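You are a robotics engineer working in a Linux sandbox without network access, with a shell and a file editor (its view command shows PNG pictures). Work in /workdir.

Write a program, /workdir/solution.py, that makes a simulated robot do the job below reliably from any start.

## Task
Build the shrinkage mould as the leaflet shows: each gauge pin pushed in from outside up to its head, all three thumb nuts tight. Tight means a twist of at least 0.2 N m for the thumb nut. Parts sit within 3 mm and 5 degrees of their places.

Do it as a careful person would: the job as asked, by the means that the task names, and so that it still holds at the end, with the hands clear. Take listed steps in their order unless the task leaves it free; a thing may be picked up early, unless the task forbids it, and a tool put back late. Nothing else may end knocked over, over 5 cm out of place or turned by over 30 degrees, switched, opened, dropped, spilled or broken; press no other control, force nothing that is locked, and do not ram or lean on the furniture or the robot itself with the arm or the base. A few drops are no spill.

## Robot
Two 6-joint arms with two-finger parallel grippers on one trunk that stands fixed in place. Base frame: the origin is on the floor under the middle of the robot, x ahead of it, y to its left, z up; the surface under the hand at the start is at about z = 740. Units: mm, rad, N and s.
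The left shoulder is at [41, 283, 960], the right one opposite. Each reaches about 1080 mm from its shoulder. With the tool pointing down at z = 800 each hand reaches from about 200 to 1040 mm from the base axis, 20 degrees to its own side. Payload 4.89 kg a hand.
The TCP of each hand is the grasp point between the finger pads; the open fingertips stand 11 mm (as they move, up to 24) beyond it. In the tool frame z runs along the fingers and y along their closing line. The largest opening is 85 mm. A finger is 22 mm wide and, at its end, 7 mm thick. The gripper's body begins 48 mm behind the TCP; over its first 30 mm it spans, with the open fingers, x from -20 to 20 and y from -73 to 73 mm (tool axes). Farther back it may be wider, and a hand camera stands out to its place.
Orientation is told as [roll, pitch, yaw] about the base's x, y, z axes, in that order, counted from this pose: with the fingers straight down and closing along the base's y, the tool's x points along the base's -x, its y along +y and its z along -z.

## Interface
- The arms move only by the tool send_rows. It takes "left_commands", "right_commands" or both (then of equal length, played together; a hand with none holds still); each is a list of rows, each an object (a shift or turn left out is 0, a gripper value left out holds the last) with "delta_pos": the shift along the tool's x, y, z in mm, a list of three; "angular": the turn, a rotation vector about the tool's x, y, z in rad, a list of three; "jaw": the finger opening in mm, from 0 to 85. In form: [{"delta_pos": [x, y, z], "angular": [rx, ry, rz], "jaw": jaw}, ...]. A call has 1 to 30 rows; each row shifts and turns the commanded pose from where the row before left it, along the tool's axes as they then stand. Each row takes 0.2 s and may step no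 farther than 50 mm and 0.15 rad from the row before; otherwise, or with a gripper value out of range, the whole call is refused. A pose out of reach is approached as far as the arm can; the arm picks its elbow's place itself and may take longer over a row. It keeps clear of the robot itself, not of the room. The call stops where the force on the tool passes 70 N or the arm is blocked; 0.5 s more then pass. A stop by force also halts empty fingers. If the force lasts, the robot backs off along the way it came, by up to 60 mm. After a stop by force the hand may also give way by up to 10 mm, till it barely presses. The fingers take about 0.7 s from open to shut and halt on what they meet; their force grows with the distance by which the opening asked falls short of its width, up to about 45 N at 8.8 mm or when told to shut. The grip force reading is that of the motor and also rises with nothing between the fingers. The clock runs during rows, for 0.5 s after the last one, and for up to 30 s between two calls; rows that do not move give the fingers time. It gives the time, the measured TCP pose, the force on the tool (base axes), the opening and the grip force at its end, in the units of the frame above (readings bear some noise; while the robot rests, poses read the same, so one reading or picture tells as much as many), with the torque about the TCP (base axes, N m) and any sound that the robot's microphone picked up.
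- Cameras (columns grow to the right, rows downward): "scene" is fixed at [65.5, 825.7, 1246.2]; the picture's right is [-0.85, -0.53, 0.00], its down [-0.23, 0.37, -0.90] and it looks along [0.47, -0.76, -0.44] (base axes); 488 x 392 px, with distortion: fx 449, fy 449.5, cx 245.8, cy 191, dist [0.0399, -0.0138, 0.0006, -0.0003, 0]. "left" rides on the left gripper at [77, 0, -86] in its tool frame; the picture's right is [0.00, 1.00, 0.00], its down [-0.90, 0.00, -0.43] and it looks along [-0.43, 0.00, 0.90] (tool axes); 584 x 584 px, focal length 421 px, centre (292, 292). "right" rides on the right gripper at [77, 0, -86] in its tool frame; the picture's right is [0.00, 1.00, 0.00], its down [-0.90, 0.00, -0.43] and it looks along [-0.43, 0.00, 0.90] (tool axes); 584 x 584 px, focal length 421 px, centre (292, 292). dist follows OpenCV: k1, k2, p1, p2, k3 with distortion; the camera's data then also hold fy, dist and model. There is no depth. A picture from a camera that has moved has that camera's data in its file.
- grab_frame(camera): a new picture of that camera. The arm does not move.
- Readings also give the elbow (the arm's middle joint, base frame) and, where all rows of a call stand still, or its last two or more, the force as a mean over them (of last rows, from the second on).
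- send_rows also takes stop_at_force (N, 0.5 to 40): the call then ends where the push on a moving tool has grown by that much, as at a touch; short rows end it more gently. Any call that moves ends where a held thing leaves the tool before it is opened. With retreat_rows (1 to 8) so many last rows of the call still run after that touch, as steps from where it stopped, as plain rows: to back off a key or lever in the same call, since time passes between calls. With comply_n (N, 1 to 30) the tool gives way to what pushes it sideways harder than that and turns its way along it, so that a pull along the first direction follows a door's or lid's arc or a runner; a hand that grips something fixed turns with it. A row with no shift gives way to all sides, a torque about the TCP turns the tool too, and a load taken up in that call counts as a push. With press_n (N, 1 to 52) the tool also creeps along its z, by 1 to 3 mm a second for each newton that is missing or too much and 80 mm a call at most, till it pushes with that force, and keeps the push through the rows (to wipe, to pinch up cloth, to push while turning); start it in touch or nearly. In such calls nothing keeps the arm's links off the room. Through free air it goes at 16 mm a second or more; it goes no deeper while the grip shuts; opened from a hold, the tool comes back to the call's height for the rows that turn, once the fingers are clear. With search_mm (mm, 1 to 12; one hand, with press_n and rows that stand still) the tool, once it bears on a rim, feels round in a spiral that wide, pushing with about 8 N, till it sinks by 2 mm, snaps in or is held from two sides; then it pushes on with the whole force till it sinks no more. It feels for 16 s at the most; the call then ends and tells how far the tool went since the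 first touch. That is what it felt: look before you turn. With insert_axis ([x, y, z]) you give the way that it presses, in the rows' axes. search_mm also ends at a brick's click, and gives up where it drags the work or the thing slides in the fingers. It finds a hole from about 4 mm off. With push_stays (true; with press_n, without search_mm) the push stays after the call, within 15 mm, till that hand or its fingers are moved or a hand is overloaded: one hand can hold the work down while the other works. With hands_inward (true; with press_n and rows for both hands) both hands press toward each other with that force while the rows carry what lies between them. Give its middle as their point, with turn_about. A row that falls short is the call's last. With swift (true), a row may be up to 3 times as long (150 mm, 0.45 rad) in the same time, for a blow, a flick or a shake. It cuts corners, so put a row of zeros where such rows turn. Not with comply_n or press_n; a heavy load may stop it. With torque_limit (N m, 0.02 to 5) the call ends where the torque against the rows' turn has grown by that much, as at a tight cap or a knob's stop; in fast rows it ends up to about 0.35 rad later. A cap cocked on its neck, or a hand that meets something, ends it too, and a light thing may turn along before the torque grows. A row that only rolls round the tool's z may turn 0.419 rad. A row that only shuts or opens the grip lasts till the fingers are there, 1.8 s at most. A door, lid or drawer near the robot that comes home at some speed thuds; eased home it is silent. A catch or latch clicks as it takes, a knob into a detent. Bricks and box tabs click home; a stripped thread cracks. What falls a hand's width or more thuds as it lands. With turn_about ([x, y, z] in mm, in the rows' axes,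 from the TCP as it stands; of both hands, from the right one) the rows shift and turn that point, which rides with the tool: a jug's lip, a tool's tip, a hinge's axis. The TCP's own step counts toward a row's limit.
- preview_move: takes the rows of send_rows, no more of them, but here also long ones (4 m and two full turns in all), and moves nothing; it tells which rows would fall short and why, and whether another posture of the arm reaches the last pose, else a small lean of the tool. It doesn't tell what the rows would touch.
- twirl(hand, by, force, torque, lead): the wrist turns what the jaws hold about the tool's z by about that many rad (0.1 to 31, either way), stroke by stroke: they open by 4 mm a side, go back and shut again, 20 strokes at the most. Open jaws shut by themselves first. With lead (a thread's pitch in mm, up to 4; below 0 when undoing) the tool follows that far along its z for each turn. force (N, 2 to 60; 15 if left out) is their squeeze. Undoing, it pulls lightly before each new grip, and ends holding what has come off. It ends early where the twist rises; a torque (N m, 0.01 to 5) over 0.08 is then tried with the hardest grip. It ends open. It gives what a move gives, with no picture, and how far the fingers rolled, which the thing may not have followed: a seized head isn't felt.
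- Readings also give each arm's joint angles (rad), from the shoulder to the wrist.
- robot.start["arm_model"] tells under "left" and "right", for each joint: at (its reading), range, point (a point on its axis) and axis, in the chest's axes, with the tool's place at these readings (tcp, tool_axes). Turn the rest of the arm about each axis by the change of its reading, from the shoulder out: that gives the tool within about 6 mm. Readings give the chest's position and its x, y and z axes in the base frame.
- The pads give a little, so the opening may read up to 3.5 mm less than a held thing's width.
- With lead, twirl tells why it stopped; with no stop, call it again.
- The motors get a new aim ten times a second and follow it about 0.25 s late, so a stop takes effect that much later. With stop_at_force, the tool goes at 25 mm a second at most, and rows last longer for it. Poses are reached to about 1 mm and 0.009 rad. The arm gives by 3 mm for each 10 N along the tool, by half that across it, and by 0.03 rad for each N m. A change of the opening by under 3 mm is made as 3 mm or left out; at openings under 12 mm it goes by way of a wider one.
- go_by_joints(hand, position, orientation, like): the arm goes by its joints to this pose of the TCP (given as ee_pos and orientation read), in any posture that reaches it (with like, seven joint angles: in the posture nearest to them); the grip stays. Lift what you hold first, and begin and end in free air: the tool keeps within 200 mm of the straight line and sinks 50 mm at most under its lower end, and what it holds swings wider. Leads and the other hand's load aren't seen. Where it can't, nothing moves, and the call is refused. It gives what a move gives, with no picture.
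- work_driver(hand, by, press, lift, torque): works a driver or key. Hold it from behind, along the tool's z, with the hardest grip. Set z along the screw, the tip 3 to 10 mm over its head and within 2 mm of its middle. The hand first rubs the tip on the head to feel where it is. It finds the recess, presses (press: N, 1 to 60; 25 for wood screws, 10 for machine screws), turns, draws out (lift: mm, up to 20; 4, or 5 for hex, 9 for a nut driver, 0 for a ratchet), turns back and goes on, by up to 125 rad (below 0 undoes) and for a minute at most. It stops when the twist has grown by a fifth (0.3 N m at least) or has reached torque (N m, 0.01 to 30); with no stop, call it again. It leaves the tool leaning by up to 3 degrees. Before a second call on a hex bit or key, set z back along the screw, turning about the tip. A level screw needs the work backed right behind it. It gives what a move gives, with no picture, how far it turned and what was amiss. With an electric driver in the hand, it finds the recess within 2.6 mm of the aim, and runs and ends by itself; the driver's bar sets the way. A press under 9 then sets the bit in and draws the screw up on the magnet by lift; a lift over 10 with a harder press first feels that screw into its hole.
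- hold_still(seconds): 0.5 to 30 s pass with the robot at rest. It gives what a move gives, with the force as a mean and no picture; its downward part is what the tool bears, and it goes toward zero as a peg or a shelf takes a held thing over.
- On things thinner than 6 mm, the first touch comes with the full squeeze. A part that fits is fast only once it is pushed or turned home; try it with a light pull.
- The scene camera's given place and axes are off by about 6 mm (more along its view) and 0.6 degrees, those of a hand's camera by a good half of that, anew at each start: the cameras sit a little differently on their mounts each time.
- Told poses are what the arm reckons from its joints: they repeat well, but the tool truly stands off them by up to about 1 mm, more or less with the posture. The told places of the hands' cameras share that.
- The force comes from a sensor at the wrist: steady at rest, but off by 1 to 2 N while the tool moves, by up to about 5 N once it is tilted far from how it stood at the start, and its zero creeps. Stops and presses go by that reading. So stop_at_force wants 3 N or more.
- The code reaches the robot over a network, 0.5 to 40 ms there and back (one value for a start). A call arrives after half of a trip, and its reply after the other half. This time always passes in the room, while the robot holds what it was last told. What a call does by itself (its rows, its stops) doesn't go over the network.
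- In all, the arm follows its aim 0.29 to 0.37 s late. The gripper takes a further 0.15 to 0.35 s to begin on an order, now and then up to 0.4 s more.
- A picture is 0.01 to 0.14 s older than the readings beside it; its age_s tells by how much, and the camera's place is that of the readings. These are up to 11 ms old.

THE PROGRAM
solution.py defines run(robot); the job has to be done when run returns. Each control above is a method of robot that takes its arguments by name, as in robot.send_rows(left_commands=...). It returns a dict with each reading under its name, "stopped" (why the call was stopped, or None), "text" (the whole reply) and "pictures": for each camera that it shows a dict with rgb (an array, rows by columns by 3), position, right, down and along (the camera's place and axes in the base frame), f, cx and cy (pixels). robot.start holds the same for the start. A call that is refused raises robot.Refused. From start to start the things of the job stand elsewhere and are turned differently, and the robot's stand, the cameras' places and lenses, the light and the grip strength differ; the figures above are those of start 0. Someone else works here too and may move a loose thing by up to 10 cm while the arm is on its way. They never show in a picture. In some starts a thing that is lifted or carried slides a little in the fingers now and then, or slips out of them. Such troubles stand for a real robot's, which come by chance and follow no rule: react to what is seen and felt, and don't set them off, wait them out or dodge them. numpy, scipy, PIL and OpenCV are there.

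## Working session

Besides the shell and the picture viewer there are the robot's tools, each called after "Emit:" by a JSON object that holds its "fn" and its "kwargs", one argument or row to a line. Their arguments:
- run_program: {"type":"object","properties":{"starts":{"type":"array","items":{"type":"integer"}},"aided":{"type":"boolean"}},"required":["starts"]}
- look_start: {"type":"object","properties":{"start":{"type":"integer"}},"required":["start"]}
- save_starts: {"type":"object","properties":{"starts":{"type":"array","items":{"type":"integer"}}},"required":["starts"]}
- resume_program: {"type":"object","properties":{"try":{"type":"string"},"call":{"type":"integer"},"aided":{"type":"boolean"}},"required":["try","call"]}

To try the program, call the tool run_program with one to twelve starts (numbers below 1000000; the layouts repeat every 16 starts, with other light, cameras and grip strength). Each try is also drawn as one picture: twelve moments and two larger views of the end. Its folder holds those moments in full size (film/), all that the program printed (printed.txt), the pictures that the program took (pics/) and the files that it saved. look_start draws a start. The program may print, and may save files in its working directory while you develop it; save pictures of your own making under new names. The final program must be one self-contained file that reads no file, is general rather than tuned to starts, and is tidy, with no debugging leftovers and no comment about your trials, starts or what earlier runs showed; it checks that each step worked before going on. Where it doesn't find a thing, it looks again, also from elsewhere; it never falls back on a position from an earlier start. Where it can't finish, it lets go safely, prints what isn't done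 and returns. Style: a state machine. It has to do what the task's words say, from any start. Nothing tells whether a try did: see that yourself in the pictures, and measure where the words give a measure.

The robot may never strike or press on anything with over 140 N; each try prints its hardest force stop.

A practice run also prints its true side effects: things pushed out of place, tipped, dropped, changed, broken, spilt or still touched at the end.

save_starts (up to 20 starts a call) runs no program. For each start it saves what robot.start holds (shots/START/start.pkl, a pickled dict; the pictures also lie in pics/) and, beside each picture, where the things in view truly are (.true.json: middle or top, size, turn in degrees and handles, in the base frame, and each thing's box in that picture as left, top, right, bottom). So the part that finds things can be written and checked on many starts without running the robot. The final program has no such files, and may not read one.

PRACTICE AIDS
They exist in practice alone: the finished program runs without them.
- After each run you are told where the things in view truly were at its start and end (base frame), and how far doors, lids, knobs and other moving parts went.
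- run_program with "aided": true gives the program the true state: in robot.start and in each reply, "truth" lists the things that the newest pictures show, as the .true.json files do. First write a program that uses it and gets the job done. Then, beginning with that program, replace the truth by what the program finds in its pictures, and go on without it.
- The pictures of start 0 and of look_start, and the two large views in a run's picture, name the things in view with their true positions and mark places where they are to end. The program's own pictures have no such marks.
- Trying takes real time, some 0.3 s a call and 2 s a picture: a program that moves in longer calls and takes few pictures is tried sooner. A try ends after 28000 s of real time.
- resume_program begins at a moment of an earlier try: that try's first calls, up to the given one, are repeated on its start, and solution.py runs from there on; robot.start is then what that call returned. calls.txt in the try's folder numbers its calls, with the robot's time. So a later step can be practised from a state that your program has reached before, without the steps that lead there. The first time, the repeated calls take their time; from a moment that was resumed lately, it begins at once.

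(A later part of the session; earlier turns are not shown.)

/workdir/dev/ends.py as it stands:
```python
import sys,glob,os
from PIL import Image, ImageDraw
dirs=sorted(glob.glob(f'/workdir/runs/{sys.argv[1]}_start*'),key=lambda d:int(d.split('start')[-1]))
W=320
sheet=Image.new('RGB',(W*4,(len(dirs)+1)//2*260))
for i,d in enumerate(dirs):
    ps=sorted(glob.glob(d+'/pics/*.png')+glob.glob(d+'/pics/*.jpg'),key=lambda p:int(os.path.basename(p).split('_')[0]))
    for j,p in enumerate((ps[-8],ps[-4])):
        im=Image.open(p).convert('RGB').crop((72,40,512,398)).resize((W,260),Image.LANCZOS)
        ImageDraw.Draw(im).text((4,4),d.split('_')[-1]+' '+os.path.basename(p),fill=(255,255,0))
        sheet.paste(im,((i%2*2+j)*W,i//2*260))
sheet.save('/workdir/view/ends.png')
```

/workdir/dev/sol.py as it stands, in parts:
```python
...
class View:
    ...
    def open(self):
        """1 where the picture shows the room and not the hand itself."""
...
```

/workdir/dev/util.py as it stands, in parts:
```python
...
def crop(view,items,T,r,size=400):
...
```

```bash
cd /workdir && cmp solution.py runs/019_start104/solution.py && sed -n 1,40p solution.py; grep -n -i -E "\bopen\(|pickle|truth|trial|earlier run|layout|imwrite|np\.save|sleep|TODO|debug" solution.py; grep -n "print(" solution.py; python3 -m pyflakes solution.py 2>&1 | head; grep -n "#" solution.py | grep -v -- "-----" | cut -c1-170
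```

```text
"""Builds the shrinkage mould: walls, end blocks, gauge pins, top frame, thumb nuts."""

import collections
import functools
import itertools
import math

import cv2
import numpy as np
from scipy.optimize import least_squares
from scipy.spatial import ConvexHull, cKDTree
from scipy.spatial.transform import Rotation

LOOKS = ("any", "brass", "hole", "dark")


# --------------------------------------------------------------------------- geometry

X_AXIS, Y_AXIS, UP = np.eye(3)
TOOL_DOWN = np.diag([-1.0, 1.0, -1.0])
Z_TO_X = np.array([[0.0, 0.0, 1.0], [0.0, 1.0, 0.0], [-1.0, 0.0, 0.0]])


def turn(vector):
    """Rotation matrix of a rotation vector."""
    return cv2.Rodrigues(np.asarray(vector, float))[0]


def turn_of(matrix):
    """Rotation vector of a rotation matrix."""
    return Rotation.from_matrix(matrix).as_rotvec()


def about(axis, degrees):
    return turn(np.asarray(axis, float) * math.radians(degrees))


def unit(vector):
    return vector / (np.linalg.norm(vector, axis=-1, keepdims=True) + 1e-12)

365:    def open(self):
2042:                print(f"{state.__name__}: {trouble}")
2499:                print(f"finish: {trouble}")
2501:        print("Not done: " + ", ".join(undone) if undone else "The mould is built.")
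python3.13: No module named pyflakes
520:NUT_PROOFS = ((1, 0.32), (6, 0.45), (1, 0.27), (1, 0.24), (2, 0.23), (3, 0.23))  # degrees a row, and N m to reach
555:# How far a fit may be expected to shift (mm) and turn (degrees) each kind of thing.
1196:        self.rim, self.spots = None, None  # the outline round all things as they first lay, and places inside it
1197:        self.failed = []  # poses of the tool that did not work
1380:# Styles of grip: good enough to fit a part, good enough to move it, a grab that may turn it, and a mere push.
1595:# For each kind, each choice with its cost: where along the part the pads take it, how far past that place
1596:# the fingertips reach, how far the tool leans, and how much wider than the part the fingers open first.
1609:FAR_ENDS = {"pin": (31.0, 5.6), "nut": (27.5, 20.6)}  # where, and how thick, one that stands on its head is taken
2034:        self.blocked = []  # places where a pin could not be brought down
```

Emit:
{"fn": "run_program", "kwargs": {
  "starts": [114,115,116,117,118,119,130,131,133,134]
}}

```text
start 114: the program ran to its end; ended at 2060 s after 891 calls; force stops 0; side effects: none; picture: runs/020_start114/film.png
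truly, at the start (base frame, mm): mould base middle [525.0, -50.0, 778.0], turned -90.0 degrees; mould wall middle [519.0, -342.0, 768.0], turned -92.0 degrees; mould wall middle [597.0, -293.0, 768.0], turned -77.0 degrees; mould wall middle [720.0, -80.0, 760.0], turned -85.0 degrees; mould wall middle [657.0, -348.0, 768.0], turned -92.0 degrees; end block middle [727.0, -255.0, 760.0], turned -37.0 degrees; gauge pin middle [345.0, -14.0, 748.0], turned -111.0 degrees; end block middle [347.0, -102.0, 760.0], turned -146.0 degrees; gauge pin middle [332.0, 220.0, 756.0], turned 1.0 degrees; end block middle [727.0, -382.0, 760.0], turned -177.0 degrees; gauge pin middle [451.0, 316.0, 748.0], turned -91.0 degrees; end block middle [433.0, -497.0, 760.0], turned 8.0 degrees; gauge pin middle [409.0, -570.0, 748.0], turned 22.0 degrees; end block middle [647.0, -543.0, 760.0], turned -125.0 degrees; gauge pin middle [460.0, -231.0, 748.0], turned 103.0 degrees; end block middle [576.0, -541.0, 760.0], turned -82.0 degrees
truly, at the end (base frame, mm): mould base middle [525.0, -50.0, 778.0], turned -90.0 degrees; mould wall middle [550.0, -50.0, 776.0], turned 90.0 degrees; mould wall middle [450.0, -50.0, 776.0], turned 90.0 degrees; mould wall middle [500.0, -50.0, 776.0], turned 90.0 degrees; mould wall middle [600.0, -50.0, 776.0], turned -90.0 degrees; gauge pin middle [476.0, 40.0, 776.0], turned 90.0 degrees; end block middle [475.0, -139.0, 776.0], turned -90.0 degrees; gauge pin middle [575.0, 40.0, 776.0], turned 90.0 degrees; gauge pin middle [526.0, 40.0, 776.0], turned 90.0 degrees; end block middle [475.0, 39.0, 776.0], turned 90.0 degrees; end block middle [525.0, 39.0, 776.0], turned -90.0 degrees; end block middle [575.0, 39.0, 776.0], turned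 -90.0 degrees; filling frame middle [526.0, -50.0, 810.0], turned -90.0 degrees; thumb nut middle [415.0, 10.0, 820.0], turned 145.0 degrees; thumb nut middle [635.0, -50.0, 820.0], turned -107.0 degrees; thumb nut middle [415.0, -110.0, 820.0], turned -54.0 degrees
carry: the wall slipped out of the fingers
carry: the nut slipped out of the fingers
carry: the nut has slid in the fingers
The mould is built.

start 115: the program ran to its end; ended at 1991 s after 863 calls; force stops 0; side effects: none; picture: runs/020_start115/film.png
truly, at the start (base frame, mm): mould base middle [649.0, 111.0, 778.0], turned 93.0 degrees; mould wall middle [573.0, -178.0, 768.0], turned -90.0 degrees; mould wall middle [619.0, -178.0, 768.0], turned -90.0 degrees; mould wall middle [665.0, -178.0, 768.0], turned -90.0 degrees; mould wall middle [711.0, -178.0, 768.0], turned -90.0 degrees; end block middle [437.0, 167.0, 760.0], turned -39.0 degrees; gauge pin middle [393.0, 365.0, 756.0], turned -79.0 degrees; end block middle [668.0, -347.0, 760.0], turned -52.0 degrees; gauge pin middle [565.0, 609.0, 748.0], turned -52.0 degrees; end block middle [774.0, -133.0, 760.0], turned -7.0 degrees; gauge pin middle [473.0, 503.0, 748.0], turned -90.0 degrees; end block middle [361.0, -249.0, 760.0], turned 5.0 degrees; gauge pin middle [610.0, -365.0, 748.0], turned 60.0 degrees; end block middle [461.0, 101.0, 760.0], turned 157.0 degrees; gauge pin middle [545.0, -428.0, 748.0], turned -79.0 degrees; end block middle [497.0, -307.0, 760.0], turned 61.0 degrees
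truly, at the end (base frame, mm): mould base middle [649.0, 111.0, 778.0], turned 93.0 degrees; mould wall middle [624.0, 110.0, 776.0], turned -87.0 degrees; mould wall middle [574.0, 108.0, 776.0], turned -87.0 degrees; mould wall middle [674.0, 113.0, 776.0], turned -87.0 degrees; mould wall middle [724.0, 115.0, 776.0], turned -87.0 degrees; end block middle [594.0, 197.0, 776.0], turned 93.0 degrees; gauge pin middle [594.0, 199.0, 776.0], turned 93.0 degrees; gauge pin middle [644.0, 202.0, 776.0], turned 94.0 degrees; gauge pin middle [694.0, 204.0, 776.0], turned 93.0 degrees; end block middle [644.0, 200.0, 776.0], turned 93.0 degrees; end block middle [693.0, 203.0, 776.0], turned 93.0 degrees; filling frame middle [648.0, 112.0, 810.0], turned 93.0 degrees; thumb nut middle [762.0, 58.0, 820.0], turned 52.0 degrees; thumb nut middle [755.0, 178.0, 820.0], turned 74.0 degrees; thumb nut middle [539.0, 105.0, 820.0], turned 76.0 degrees; pin rest middle [404.0, 402.0, 749.0], turned -86.0 degrees
carry: the block slipped out of the fingers
carry: the nut slipped out of the fingers
carry: the nut slipped out of the fingers
The mould is built.

start 116: the program ran to its end; ended at 1868 s after 823 calls; force stops 0; side effects: none; picture: runs/020_start116/film.png
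truly, at the start (base frame, mm): mould base middle [718.0, 42.0, 778.0], turned 179.0 degrees; mould wall middle [832.0, -111.0, 760.0], turned -177.0 degrees; mould wall middle [770.0, -240.0, 768.0], turned -90.0 degrees; mould wall middle [816.0, -240.0, 768.0], turned -90.0 degrees; mould wall middle [935.0, -263.0, 765.0], turned 19.0 degrees; end block middle [667.0, -372.0, 760.0], turned 150.0 degrees; gauge pin middle [761.0, 547.0, 748.0], turned 92.0 degrees; end block middle [946.0, 15.0, 760.0], turned 131.0 degrees; gauge pin middle [548.0, 124.0, 748.0], turned 173.0 degrees; end block middle [671.0, -266.0, 760.0], turned -134.0 degrees; gauge pin middle [654.0, 283.0, 748.0], turned 140.0 degrees; end block middle [560.0, 15.0, 760.0], turned -89.0 degrees; gauge pin middle [556.0, -135.0, 756.0], turned 27.0 degrees; end block middle [545.0, -402.0, 760.0], turned -81.0 degrees; gauge pin middle [692.0, -436.0, 748.0], turned -94.0 degrees; end block middle [819.0, -426.0, 760.0], turned -68.0 degrees
truly, at the end (base frame, mm): mould base middle [719.0, 42.0, 778.0], turned 179.0 degrees; mould wall middle [719.0, 17.0, 776.0], turned 179.0 degrees; mould wall middle [719.0, 66.0, 776.0], turned 179.0 degrees; mould wall middle [720.0, 116.0, 776.0], turned 180.0 degrees; mould wall middle [718.0, -34.0, 776.0], turned -1.0 degrees; end block middle [630.0, 42.0, 776.0], turned 0.0 degrees; end block middle [808.0, 90.0, 776.0], turned 180.0 degrees; gauge pin middle [629.0, 93.0, 776.0], turned 180.0 degrees; end block middle [807.0, -10.0, 776.0], turned -1.0 degrees; gauge pin middle [629.0, 42.0, 776.0], turned 180.0 degrees; end block middle [629.0, -8.0, 776.0], turned 179.0 degrees; gauge pin middle [809.0, 40.0, 776.0], turned -1.0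 degrees; end block middle [630.0, 93.0, 776.0], turned 179.0 degrees; gauge pin middle [809.0, -10.0, 776.0], turned -1.0 degrees; end block middle [807.0, 40.0, 776.0], turned -1.0 degrees; gauge pin middle [628.0, -8.0, 776.0], turned 180.0 degrees
carry: the right hand has no clear way
The mould is built.

start 117: the program ran to its end; ended at 1833 s after 764 calls; force stops 0; side effects: none; picture: runs/020_start117/film.png
truly, at the start (base frame, mm): mould base middle [492.0, 17.0, 778.0], turned -88.0 degrees; mould wall middle [480.0, -246.0, 768.0], turned -96.0 degrees; mould wall middle [742.0, -344.0, 760.0], turned -94.0 degrees; mould wall middle [572.0, -256.0, 768.0], turned -96.0 degrees; mould wall middle [678.0, -151.0, 760.0], turned -85.0 degrees; end block middle [714.0, 44.0, 760.0], turned -5.0 degrees; gauge pin middle [616.0, 433.0, 748.0], turned 95.0 degrees; end block middle [731.0, -207.0, 760.0], turned -81.0 degrees; gauge pin middle [481.0, 400.0, 748.0], turned 85.0 degrees; end block middle [445.0, -435.0, 760.0], turned -54.0 degrees; gauge pin middle [423.0, 459.0, 748.0], turned -141.0 degrees; end block middle [504.0, -571.0, 760.0], turned 55.0 degrees; gauge pin middle [413.0, -176.0, 748.0], turned -46.0 degrees; end block middle [647.0, -490.0, 760.0], turned 120.0 degrees; gauge pin middle [323.0, -65.0, 748.0], turned 56.0 degrees; end block middle [519.0, -480.0, 760.0], turned -161.0 degrees
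truly, at the end (base frame, mm): mould base middle [492.0, 17.0, 778.0], turned -88.0 degrees; mould wall middle [517.0, 18.0, 776.0], turned 92.0 degrees; mould wall middle [567.0, 19.0, 776.0], turned -88.0 degrees; mould wall middle [417.0, 13.0, 776.0], turned 92.0 degrees; mould wall middle [467.0, 15.0, 776.0], turned 92.0 degrees; end block middle [538.0, 107.0, 776.0], turned -88.0 degrees; gauge pin middle [539.0, 109.0, 776.0], turned 93.0 degrees; end block middle [546.0, -70.0, 776.0], turned -88.0 degrees; gauge pin middle [489.0, 107.0, 776.0], turned 93.0 degrees; end block middle [439.0, 103.0, 776.0], turned -88.0 degrees; gauge pin middle [439.0, 105.0, 776.0], turned 92.0 degrees; end block middle [489.0, 105.0, 776.0], turned -88.0 degrees; gauge pin middle [496.0, -73.0, 776.0], turned -88.0 degrees; end block middle [496.0, -72.0, 776.0], turned 92.0 degrees; gauge pin middle [446.0, -75.0, 776.0], turned -88.0 degrees; end block middle [446.0, -74.0, 776.0], turned -88.0 degrees
pick: the fingers did not shut on the pin
The mould is built.

start 118: the program ran to its end; ended at 1695 s after 738 calls; force stops 0; side effects: none; picture: runs/020_start118/film.png
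truly, at the start (base frame, mm): mould base middle [575.0, 0.0, 778.0], turned -90.0 degrees; mould wall middle [545.0, -269.0, 760.0], turned 88.0 degrees; mould wall middle [774.0, -289.0, 760.0], turned 101.0 degrees; mould wall middle [666.0, -290.0, 768.0], turned -90.0 degrees; mould wall middle [712.0, -290.0, 768.0], turned -90.0 degrees; end block middle [510.0, -328.0, 760.0], turned -3.0 degrees; gauge pin middle [419.0, 140.0, 748.0], turned -109.0 degrees; end block middle [749.0, -7.0, 760.0], turned -160.0 degrees; gauge pin middle [551.0, 453.0, 748.0], turned 67.0 degrees; end block middle [578.0, -430.0, 760.0], turned 82.0 degrees; gauge pin middle [377.0, 122.0, 748.0], turned -93.0 degrees; end block middle [500.0, -452.0, 760.0], turned 98.0 degrees; gauge pin middle [641.0, -147.0, 748.0], turned -158.0 degrees; end block middle [731.0, -457.0, 760.0], turned 109.0 degrees; gauge pin middle [499.0, -398.0, 748.0], turned -64.0 degrees; end block middle [451.0, -501.0, 760.0], turned 112.0 degrees
truly, at the end (base frame, mm): mould base middle [575.0, 0.0, 778.0], turned -90.0 degrees; mould wall middle [601.0, 0.0, 776.0], turned -90.0 degrees; mould wall middle [550.0, 0.0, 776.0], turned -90.0 degrees; mould wall middle [650.0, 0.0, 776.0], turned 90.0 degrees; mould wall middle [500.0, 0.0, 776.0], turned 90.0 degrees; end block middle [526.0, -88.0, 776.0], turned -90.0 degrees; gauge pin middle [525.0, 90.0, 776.0], turned 90.0 degrees; end block middle [625.0, -89.0, 776.0], turned 90.0 degrees; gauge pin middle [576.0, 90.0, 776.0], turned 90.0 degrees; end block middle [576.0, -89.0, 776.0], turned 90.0 degrees; gauge pin middle [626.0, 90.0, 776.0], turned 90.0 degrees; end block middle [525.0, 89.0, 776.0], turned 90.0 degrees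; end block middle [625.0, 89.0, 776.0], turned 90.0 degrees; gauge pin middle [526.0, -90.0, 776.0], turned -90.0 degrees; end block middle [575.0, 89.0, 776.0], turned 90.0 degrees; gauge pin middle [576.0, -91.0, 776.0], turned -90.0 degrees
The mould is built.

start 119: the program ran to its end; ended at 1887 s after 827 calls; force stops 0; side effects: none; picture: runs/020_start119/film.png
truly, at the start (base frame, mm): mould base middle [580.0, -9.0, 778.0], turned -1.0 degrees; mould wall middle [595.0, -319.0, 760.0], turned 92.0 degrees; mould wall middle [692.0, -373.0, 768.0], turned 91.0 degrees; mould wall middle [716.0, -290.0, 768.0], turned -90.0 degrees; mould wall middle [881.0, -346.0, 760.0], turned 42.0 degrees; end block middle [739.0, -80.0, 760.0], turned 88.0 degrees; gauge pin middle [465.0, 333.0, 756.0], turned 5.0 degrees; end block middle [806.0, -14.0, 760.0], turned -128.0 degrees; gauge pin middle [708.0, 436.0, 748.0], turned -26.0 degrees; end block middle [458.0, -507.0, 760.0], turned -96.0 degrees; gauge pin middle [790.0, 64.0, 748.0], turned -86.0 degrees; end block middle [526.0, -522.0, 760.0], turned -83.0 degrees; gauge pin middle [535.0, -342.0, 748.0], turned 52.0 degrees; end block middle [561.0, -236.0, 760.0], turned 179.0 degrees; gauge pin middle [670.0, -514.0, 748.0], turned 119.0 degrees; end block middle [536.0, -422.0, 760.0], turned 113.0 degrees
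truly, at the end (base frame, mm): mould base middle [580.0, -9.0, 778.0], turned -1.0 degrees; mould wall middle [579.0, -84.0, 776.0], turned -1.0 degrees; mould wall middle [581.0, 66.0, 776.0], turned -1.0 degrees; mould wall middle [580.0, 16.0, 776.0], turned 179.0 degrees; mould wall middle [580.0, -34.0, 776.0], turned -1.0 degrees; end block middle [668.0, -61.0, 776.0], turned -1.0 degrees; gauge pin middle [670.0, -11.0, 776.0], turned -1.0 degrees; end block middle [668.0, -11.0, 776.0], turned 179.0 degrees; end block middle [669.0, 40.0, 776.0], turned 179.0 degrees; gauge pin middle [670.0, 40.0, 776.0], turned -1.0 degrees; gauge pin middle [669.0, -61.0, 776.0], turned -1.0 degrees; filling frame middle [579.0, -9.0, 810.0], turned -1.0 degrees; thumb nut middle [581.0, 101.0, 820.0], turned -75.0 degrees; thumb nut middle [638.0, -120.0, 820.0], turned -19.0 degrees
carry: the wall slipped out of the fingers
carry: the pin has slid in the fingers
carry: the nut slipped out of the fingers
The mould is built.

start 130: the program ran to its end; ended at 1785 s after 760 calls; force stops 0; side effects: none; picture: runs/020_start130/film.png
truly, at the start (base frame, mm): mould base middle [525.0, -50.0, 778.0], turned -90.0 degrees; mould wall middle [519.0, -342.0, 768.0], turned -92.0 degrees; mould wall middle [597.0, -293.0, 768.0], turned -77.0 degrees; mould wall middle [720.0, -80.0, 760.0], turned -85.0 degrees; mould wall middle [657.0, -348.0, 768.0], turned -92.0 degrees; end block middle [727.0, -255.0, 760.0], turned -37.0 degrees; gauge pin middle [345.0, -14.0, 748.0], turned -111.0 degrees; end block middle [347.0, -102.0, 760.0], turned -146.0 degrees; gauge pin middle [332.0, 220.0, 756.0], turned 1.0 degrees; end block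 middle [727.0, -382.0, 760.0], turned -177.0 degrees; gauge pin middle [450.0, 316.0, 748.0], turned -91.0 degrees; end block middle [433.0, -496.0, 760.0], turned 8.0 degrees; gauge pin middle [409.0, -570.0, 748.0], turned 22.0 degrees; end block middle [647.0, -543.0, 760.0], turned -125.0 degrees; gauge pin middle [460.0, -231.0, 748.0], turned 103.0 degrees; end block middle [576.0, -540.0, 760.0], turned -82.0 degrees
truly, at the end (base frame, mm): mould base middle [525.0, -50.0, 778.0], turned -90.0 degrees; mould wall middle [550.0, -50.0, 776.0], turned 90.0 degrees; mould wall middle [500.0, -50.0, 776.0], turned 90.0 degrees; mould wall middle [450.0, -50.0, 776.0], turned 90.0 degrees; mould wall middle [600.0, -50.0, 776.0], turned -90.0 degrees; gauge pin middle [575.0, 40.0, 776.0], turned 90.0 degrees; end block middle [476.0, -139.0, 776.0], turned -90.0 degrees; gauge pin middle [525.0, 40.0, 776.0], turned 90.0 degrees; gauge pin middle [475.0, 40.0, 776.0], turned 90.0 degrees; end block middle [475.0, 39.0, 776.0], turned 90.0 degrees; end block middle [525.0, 39.0, 776.0], turned -90.0 degrees; gauge pin middle [525.0, -141.0, 776.0], turned -90.0 degrees; end block middle [575.0, 39.0, 776.0], turned -90.0 degrees; filling frame middle [525.0, -51.0, 810.0], turned -90.0 degrees; thumb nut middle [415.0, -110.0, 820.0], turned -123.0 degrees; thumb nut middle [635.0, -50.0, 820.0], turned -105.0 degrees
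pick: the fingers did not shut on the nut
The mould is built.

start 131: the program ran to its end; ended at 1688 s after 734 calls; force stops 0; side effects: none; picture: runs/020_start131/film.png
truly, at the start (base frame, mm): mould base middle [649.0, 111.0, 778.0], turned 93.0 degrees; mould wall middle [573.0, -178.0, 768.0], turned -90.0 degrees; mould wall middle [619.0, -178.0, 768.0], turned -90.0 degrees; mould wall middle [665.0, -178.0, 768.0], turned -90.0 degrees; mould wall middle [711.0, -178.0, 768.0], turned -90.0 degrees; end block middle [437.0, 167.0, 760.0], turned -39.0 degrees; gauge pin middle [393.0, 365.0, 756.0], turned -79.0 degrees; end block middle [668.0, -347.0, 760.0], turned -52.0 degrees; gauge pin middle [565.0, 609.0, 748.0], turned -52.0 degrees; end block middle [774.0, -133.0, 760.0], turned -7.0 degrees; gauge pin middle [473.0, 503.0, 748.0], turned -90.0 degrees; end block middle [361.0, -249.0, 760.0], turned 5.0 degrees; gauge pin middle [610.0, -365.0, 748.0], turned 60.0 degrees; end block middle [461.0, 101.0, 760.0], turned 157.0 degrees; gauge pin middle [545.0, -428.0, 748.0], turned -79.0 degrees; end block middle [497.0, -307.0, 760.0], turned 61.0 degrees
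truly, at the end (base frame, mm): mould base middle [649.0, 111.0, 778.0], turned 93.0 degrees; mould wall middle [673.0, 113.0, 776.0], turned -87.0 degrees; mould wall middle [624.0, 110.0, 776.0], turned -87.0 degrees; mould wall middle [574.0, 107.0, 776.0], turned -87.0 degrees; mould wall middle [724.0, 116.0, 776.0], turned -87.0 degrees; end block middle [594.0, 197.0, 776.0], turned 93.0 degrees; gauge pin middle [594.0, 199.0, 776.0], turned 93.0 degrees; gauge pin middle [644.0, 201.0, 776.0], turned 94.0 degrees; gauge pin middle [694.0, 204.0, 776.0], turned 93.0 degrees; end block middle [694.0, 203.0, 776.0], turned 93.0 degrees; end block middle [644.0, 200.0, 776.0], turned 93.0 degrees; filling frame middle [648.0, 111.0, 810.0], turned 93.0 degrees; thumb nut middle [755.0, 178.0, 820.0], turned 63.0 degrees; thumb nut middle [539.0, 105.0, 820.0], turned 152.0 degrees; pin rest middle [404.0, 402.0, 749.0], turned -86.0 degrees
carry: the nut has slid in the fingers
The mould is built.

start 133: the program ran to its end; ended at 2037 s after 879 calls; force stops 0; side effects: none; picture: runs/020_start133/film.png
truly, at the start (base frame, mm): mould base middle [492.0, 17.0, 778.0], turned -88.0 degrees; mould wall middle [480.0, -246.0, 768.0], turned -96.0 degrees; mould wall middle [742.0, -344.0, 760.0], turned -94.0 degrees; mould wall middle [572.0, -256.0, 768.0], turned -96.0 degrees; mould wall middle [678.0, -151.0, 760.0], turned -85.0 degrees; end block middle [714.0, 44.0, 760.0], turned -5.0 degrees; gauge pin middle [616.0, 433.0, 748.0], turned 95.0 degrees; end block middle [731.0, -207.0, 760.0], turned -81.0 degrees; gauge pin middle [481.0, 400.0, 748.0], turned 85.0 degrees; end block middle [445.0, -435.0,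 760.0], turned -54.0 degrees; gauge pin middle [423.0, 459.0, 748.0], turned -141.0 degrees; end block middle [504.0, -571.0, 760.0], turned 55.0 degrees; gauge pin middle [413.0, -176.0, 748.0], turned -46.0 degrees; end block middle [647.0, -490.0, 760.0], turned 120.0 degrees; gauge pin middle [323.0, -65.0, 748.0], turned 56.0 degrees; end block middle [519.0, -480.0, 760.0], turned -161.0 degrees
truly, at the end (base frame, mm): mould base middle [492.0, 17.0, 778.0], turned -88.0 degrees; mould wall middle [417.0, 14.0, 776.0], turned 92.0 degrees; mould wall middle [567.0, 20.0, 776.0], turned -88.0 degrees; mould wall middle [467.0, 15.0, 776.0], turned 92.0 degrees; mould wall middle [517.0, 17.0, 776.0], turned 92.0 degrees; end block middle [539.0, 107.0, 776.0], turned -88.0 degrees; end block middle [545.0, -70.0, 776.0], turned -88.0 degrees; gauge pin middle [489.0, 107.0, 776.0], turned 92.0 degrees; end block middle [439.0, 103.0, 776.0], turned -89.0 degrees; gauge pin middle [439.0, 105.0, 776.0], turned 91.0 degrees; end block middle [445.0, -74.0, 776.0], turned 92.0 degrees; gauge pin middle [496.0, -73.0, 776.0], turned -88.0 degrees; end block middle [489.0, 105.0, 776.0], turned 92.0 degrees; gauge pin middle [445.0, -75.0, 776.0], turned -88.0 degrees; end block middle [496.0, -72.0, 776.0], turned 92.0 degrees; gauge pin middle [546.0, -72.0, 776.0], turned -87.0 degrees
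carry: the block slipped out of the fingers
carry: the pin has slid in the fingers
carry: the pin slipped out of the fingers
carry: the nut slipped out of the fingers
pick: the nut slipped out of the fingers
The mould is built.

start 134: the program ran to its end; ended at 1740 s after 767 calls; force stops 0; side effects: none; picture: runs/020_start134/film.png
truly, at the start (base frame, mm): mould base middle [575.0, 0.0, 778.0], turned -90.0 degrees; mould wall middle [545.0, -269.0, 760.0], turned 88.0 degrees; mould wall middle [774.0, -289.0, 760.0], turned 101.0 degrees; mould wall middle [666.0, -290.0, 768.0], turned -90.0 degrees; mould wall middle [712.0, -290.0, 768.0], turned -90.0 degrees; end block middle [510.0, -328.0, 760.0], turned -3.0 degrees; gauge pin middle [419.0, 140.0, 748.0], turned -109.0 degrees; end block middle [749.0, -7.0, 760.0], turned -160.0 degrees; gauge pin middle [551.0, 453.0, 748.0], turned 67.0 degrees; end block middle [578.0, -430.0, 760.0], turned 82.0 degrees; gauge pin middle [377.0, 122.0, 748.0], turned -93.0 degrees; end block middle [500.0, -452.0, 760.0], turned 98.0 degrees; gauge pin middle [641.0, -147.0, 748.0], turned -158.0 degrees; end block middle [731.0, -457.0, 760.0], turned 109.0 degrees; gauge pin middle [499.0, -398.0, 748.0], turned -64.0 degrees; end block middle [451.0, -501.0, 760.0], turned 112.0 degrees
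truly, at the end (base frame, mm): mould base middle [575.0, 0.0, 778.0], turned -90.0 degrees; mould wall middle [600.0, 0.0, 776.0], turned -90.0 degrees; mould wall middle [500.0, 0.0, 776.0], turned -90.0 degrees; mould wall middle [650.0, 0.0, 776.0], turned -90.0 degrees; mould wall middle [551.0, 0.0, 776.0], turned 90.0 degrees; end block middle [525.0, -89.0, 776.0], turned -90.0 degrees; gauge pin middle [526.0, 90.0, 776.0], turned 90.0 degrees; end block middle [625.0, -89.0, 776.0], turned 90.0 degrees; gauge pin middle [576.0, 90.0, 776.0], turned 90.0 degrees; end block middle [576.0, -89.0, 776.0], turned 90.0 degrees; gauge pin middle [625.0, 90.0, 776.0], turned 91.0 degrees; end block middle [526.0, 88.0, 776.0], turned 90.0 degrees; end block middle [625.0, 89.0, 776.0], turned 90.0 degrees; gauge pin middle [576.0, -91.0, 776.0], turned -90.0 degrees; end block middle [576.0, 88.0, 776.0], turned 90.0 degrees; gauge pin middle [525.0, -91.0, 776.0], turned -90.0 degrees
pick: the fingers did not shut on the pin
start_pin: the pin has slid in the fingers
The mould is built.
```

```bash
cd /workdir && python3 dev/ends.py 020 && python3 - <<'E'
import glob,os
from PIL import Image, ImageDraw
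import numpy as np, cv2
runs=sorted(glob.glob('runs/020_start*'))
W=420;H=336
out=Image.new('RGB',(W*4,H*3))
for i,r in enumerate(runs):
    f=sorted(glob.glob(r+'/film/*.png'))[-1]
    im=Image.open(f).convert('RGB'); a=np.array(im).astype(int)
    g=(a[...,1]>a[...,0]+15)&(a[...,1]>a[...,2]+8)
    n,lab,st,c=cv2.connectedComponentsWithStats(cv2.dilate(g.astype(np.uint8),np.ones((5,5))))
    k=1+np.argmax(st[1:,4]); x,y=c[k]
    s=im.size[0]/488
    im=im.crop((int(x-80*s),int(y-55*s),int(x+80*s),int(y+73*s))).resize((W,H),Image.LANCZOS)
    ImageDraw.Draw(im).text((4,4),os.path.basename(r),fill='yellow')
    out.paste(im,((i%4)*W,(i//4)*H))
out.save('view/last.png')
E
cat runs/019_start*/printed.txt runs/020_start*/printed.txt | sort | uniq -c | sort -rn; grep -l "slipped out" runs/019_start*/printed.txt runs/020_start*/printed.txt | wc -l
```

```text
     20 The mould is built.
      7 carry: the nut slipped out of the fingers
      6 carry: the nut has slid in the fingers
      3 pick: the fingers did not shut on the pin
      3 carry: the pin slipped out of the fingers
      3 carry: the block slipped out of the fingers
      2 carry: the wall slipped out of the fingers
      2 carry: the pin has slid in the fingers
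      1 start_pin: the pin has slid in the fingers
      1 pick: the nut slipped out of the fingers
      1 pick: the fingers did not shut on the nut
      1 carry: the right hand has no clear way
8
```

View /workdir/view/ends.png

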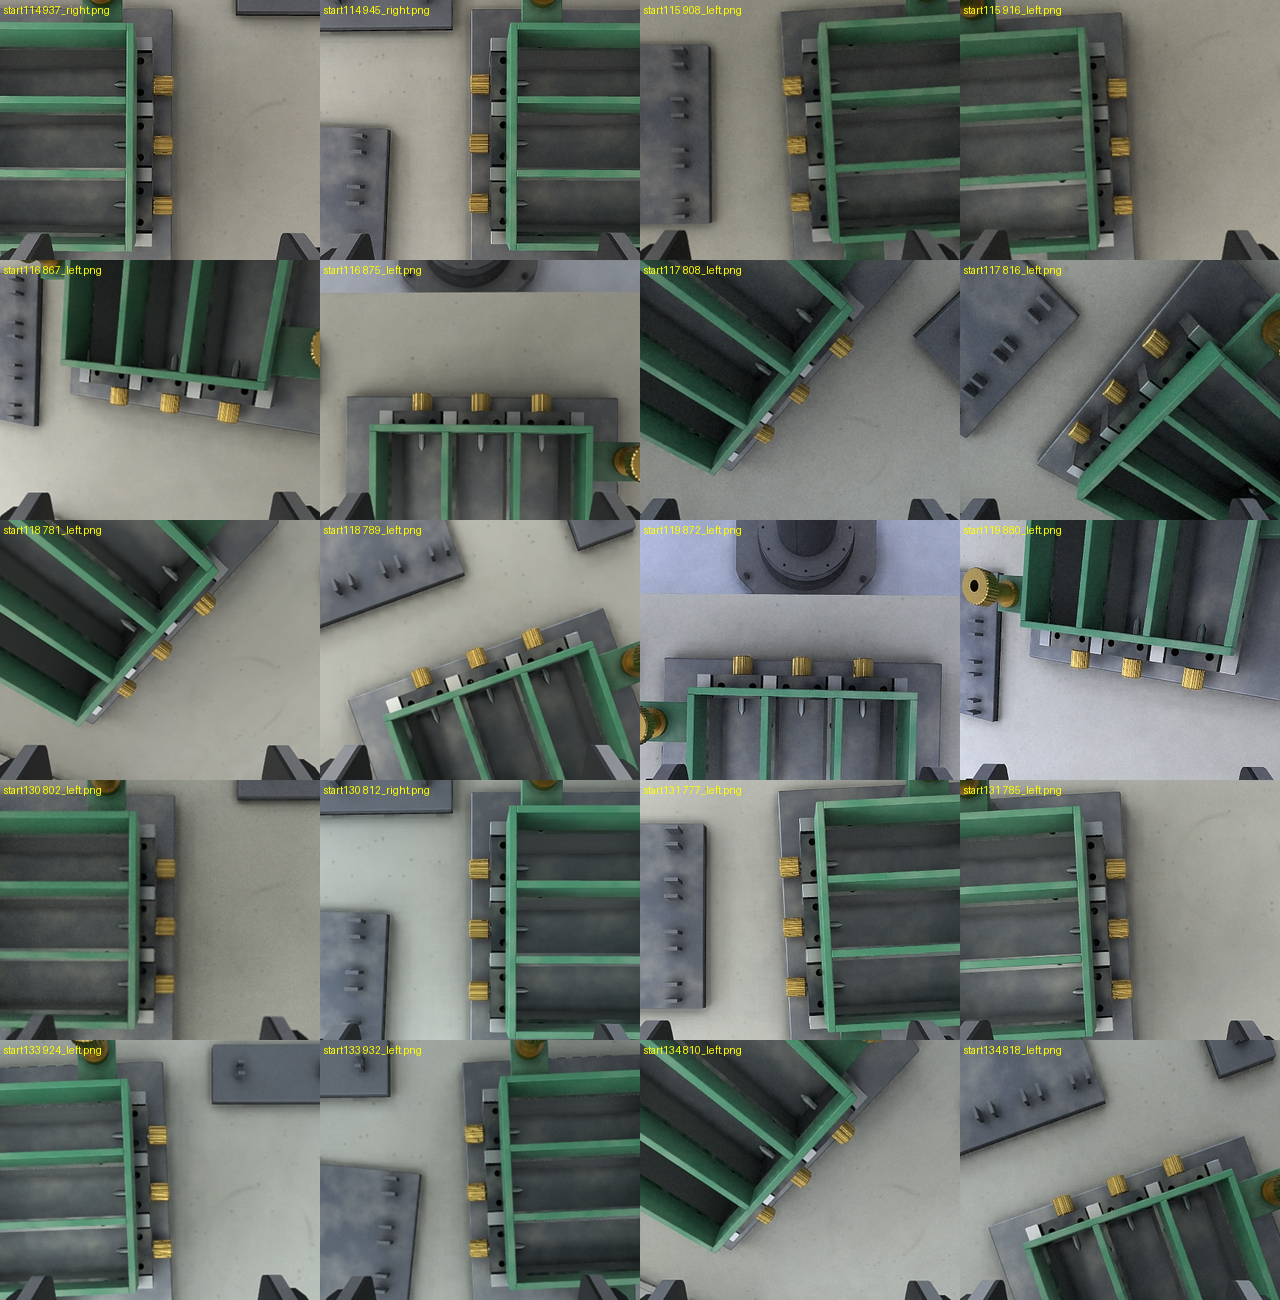

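View /workdir/view/last.png

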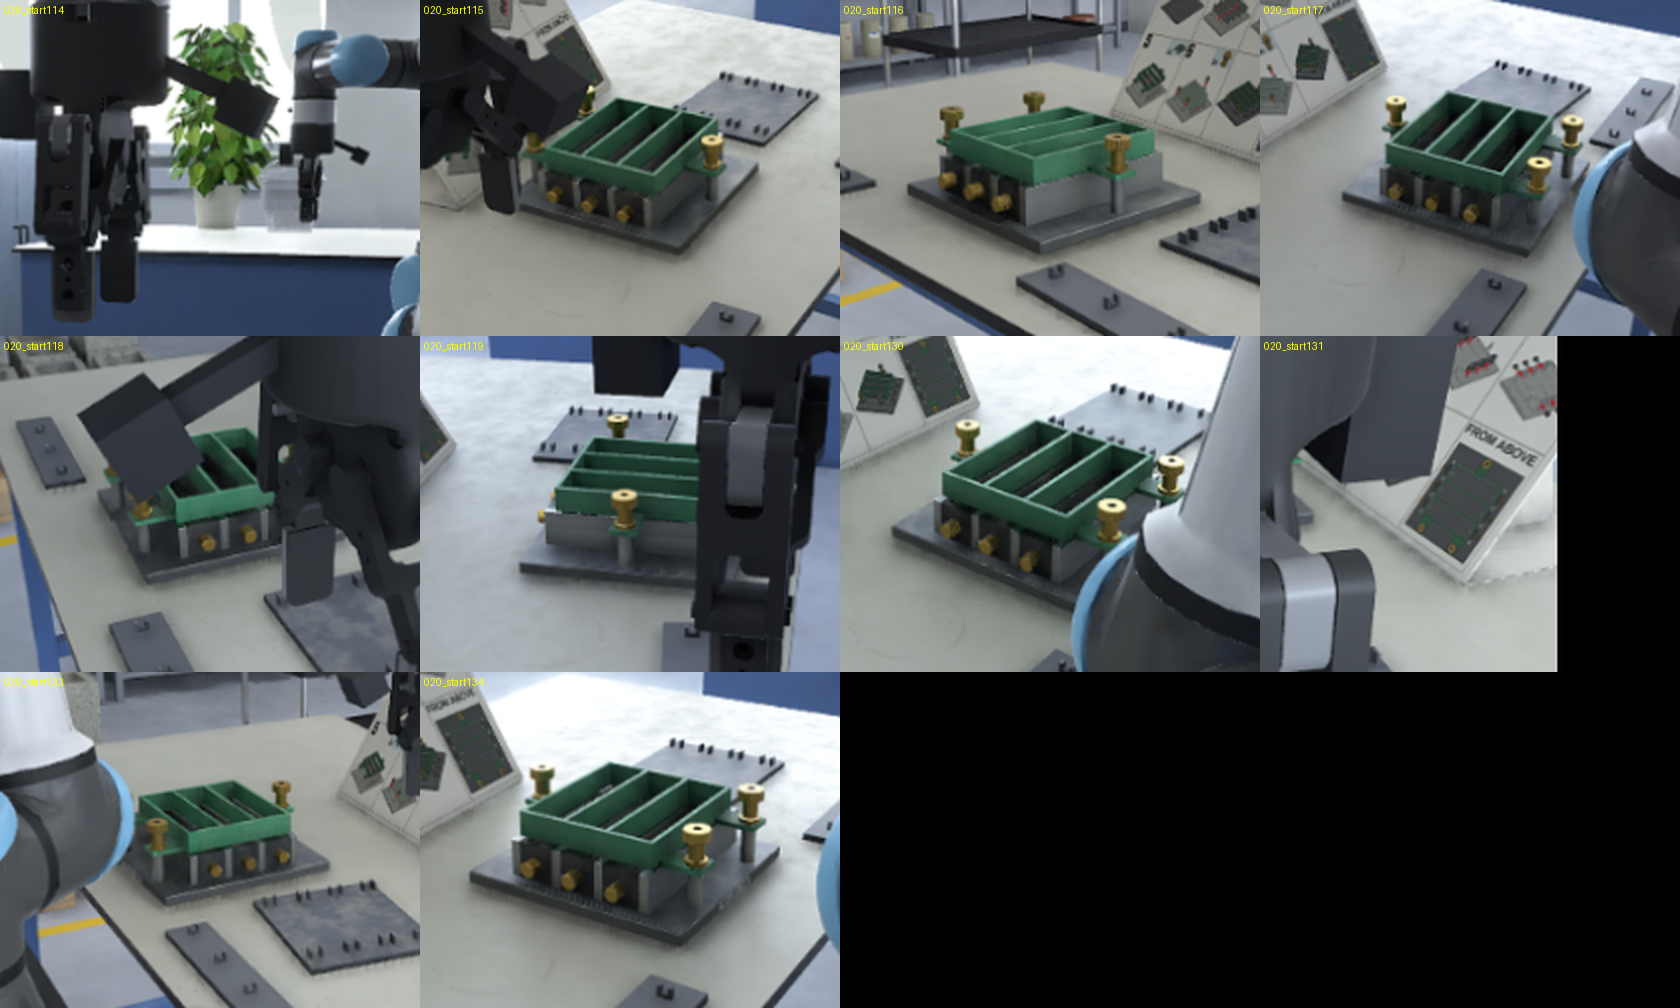

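```bash
cd /workdir && python3 - <<'E'
import glob,os
from PIL import Image, ImageDraw
W=230
rs=['runs/020_start%d'%n for n in (118,119,131,133)]
out=Image.new('RGB',(W*8,W*4))
for j,r in enumerate(rs):
    fs=sorted(glob.glob(r+'/pics/*.png'),key=lambda f:int(os.path.basename(f).split('_')[0]))
    fs=[f for f in fs if 'scene' not in f][-8:]
    for i,f in enumerate(fs):
        im=Image.open(f).convert('RGB').resize((W,W),Image.LANCZOS)
        ImageDraw.Draw(im).text((4,4),r[-3:]+' '+os.path.basename(f),fill='yellow')
        out.paste(im,(i*W,j*W))
out.save('view/last.png')
E
cmp solution.py runs/020_start114/solution.py && echo same
```

```text
same
```

View /workdir/view/last.png

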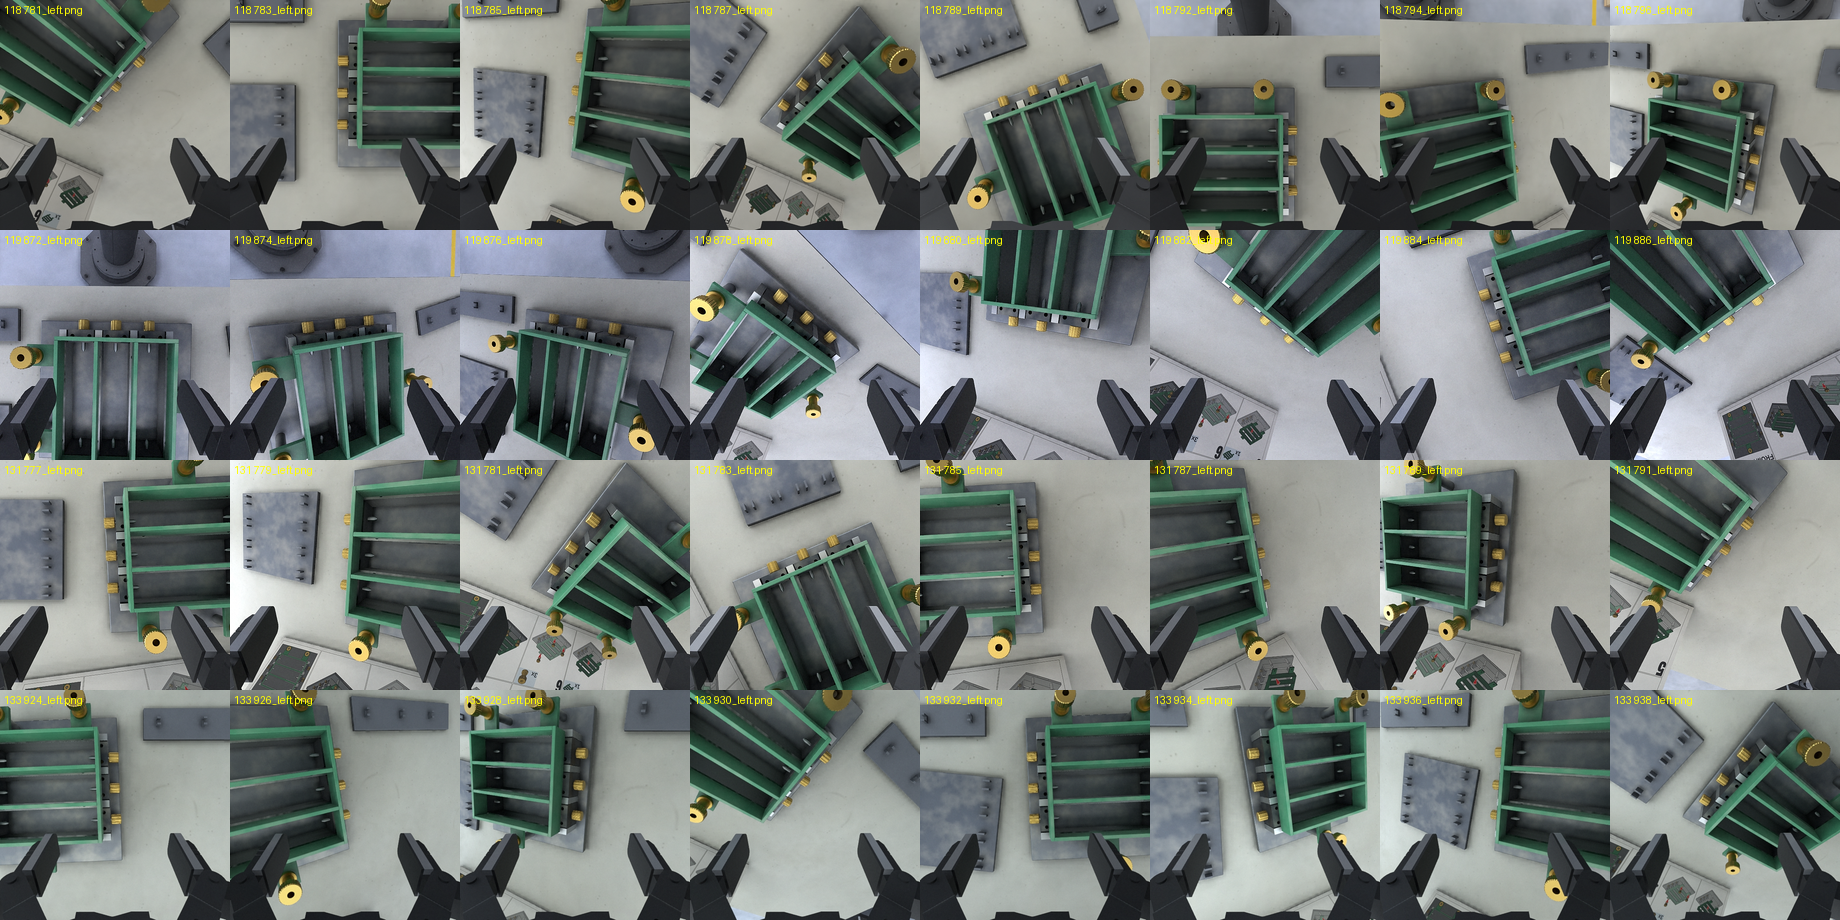

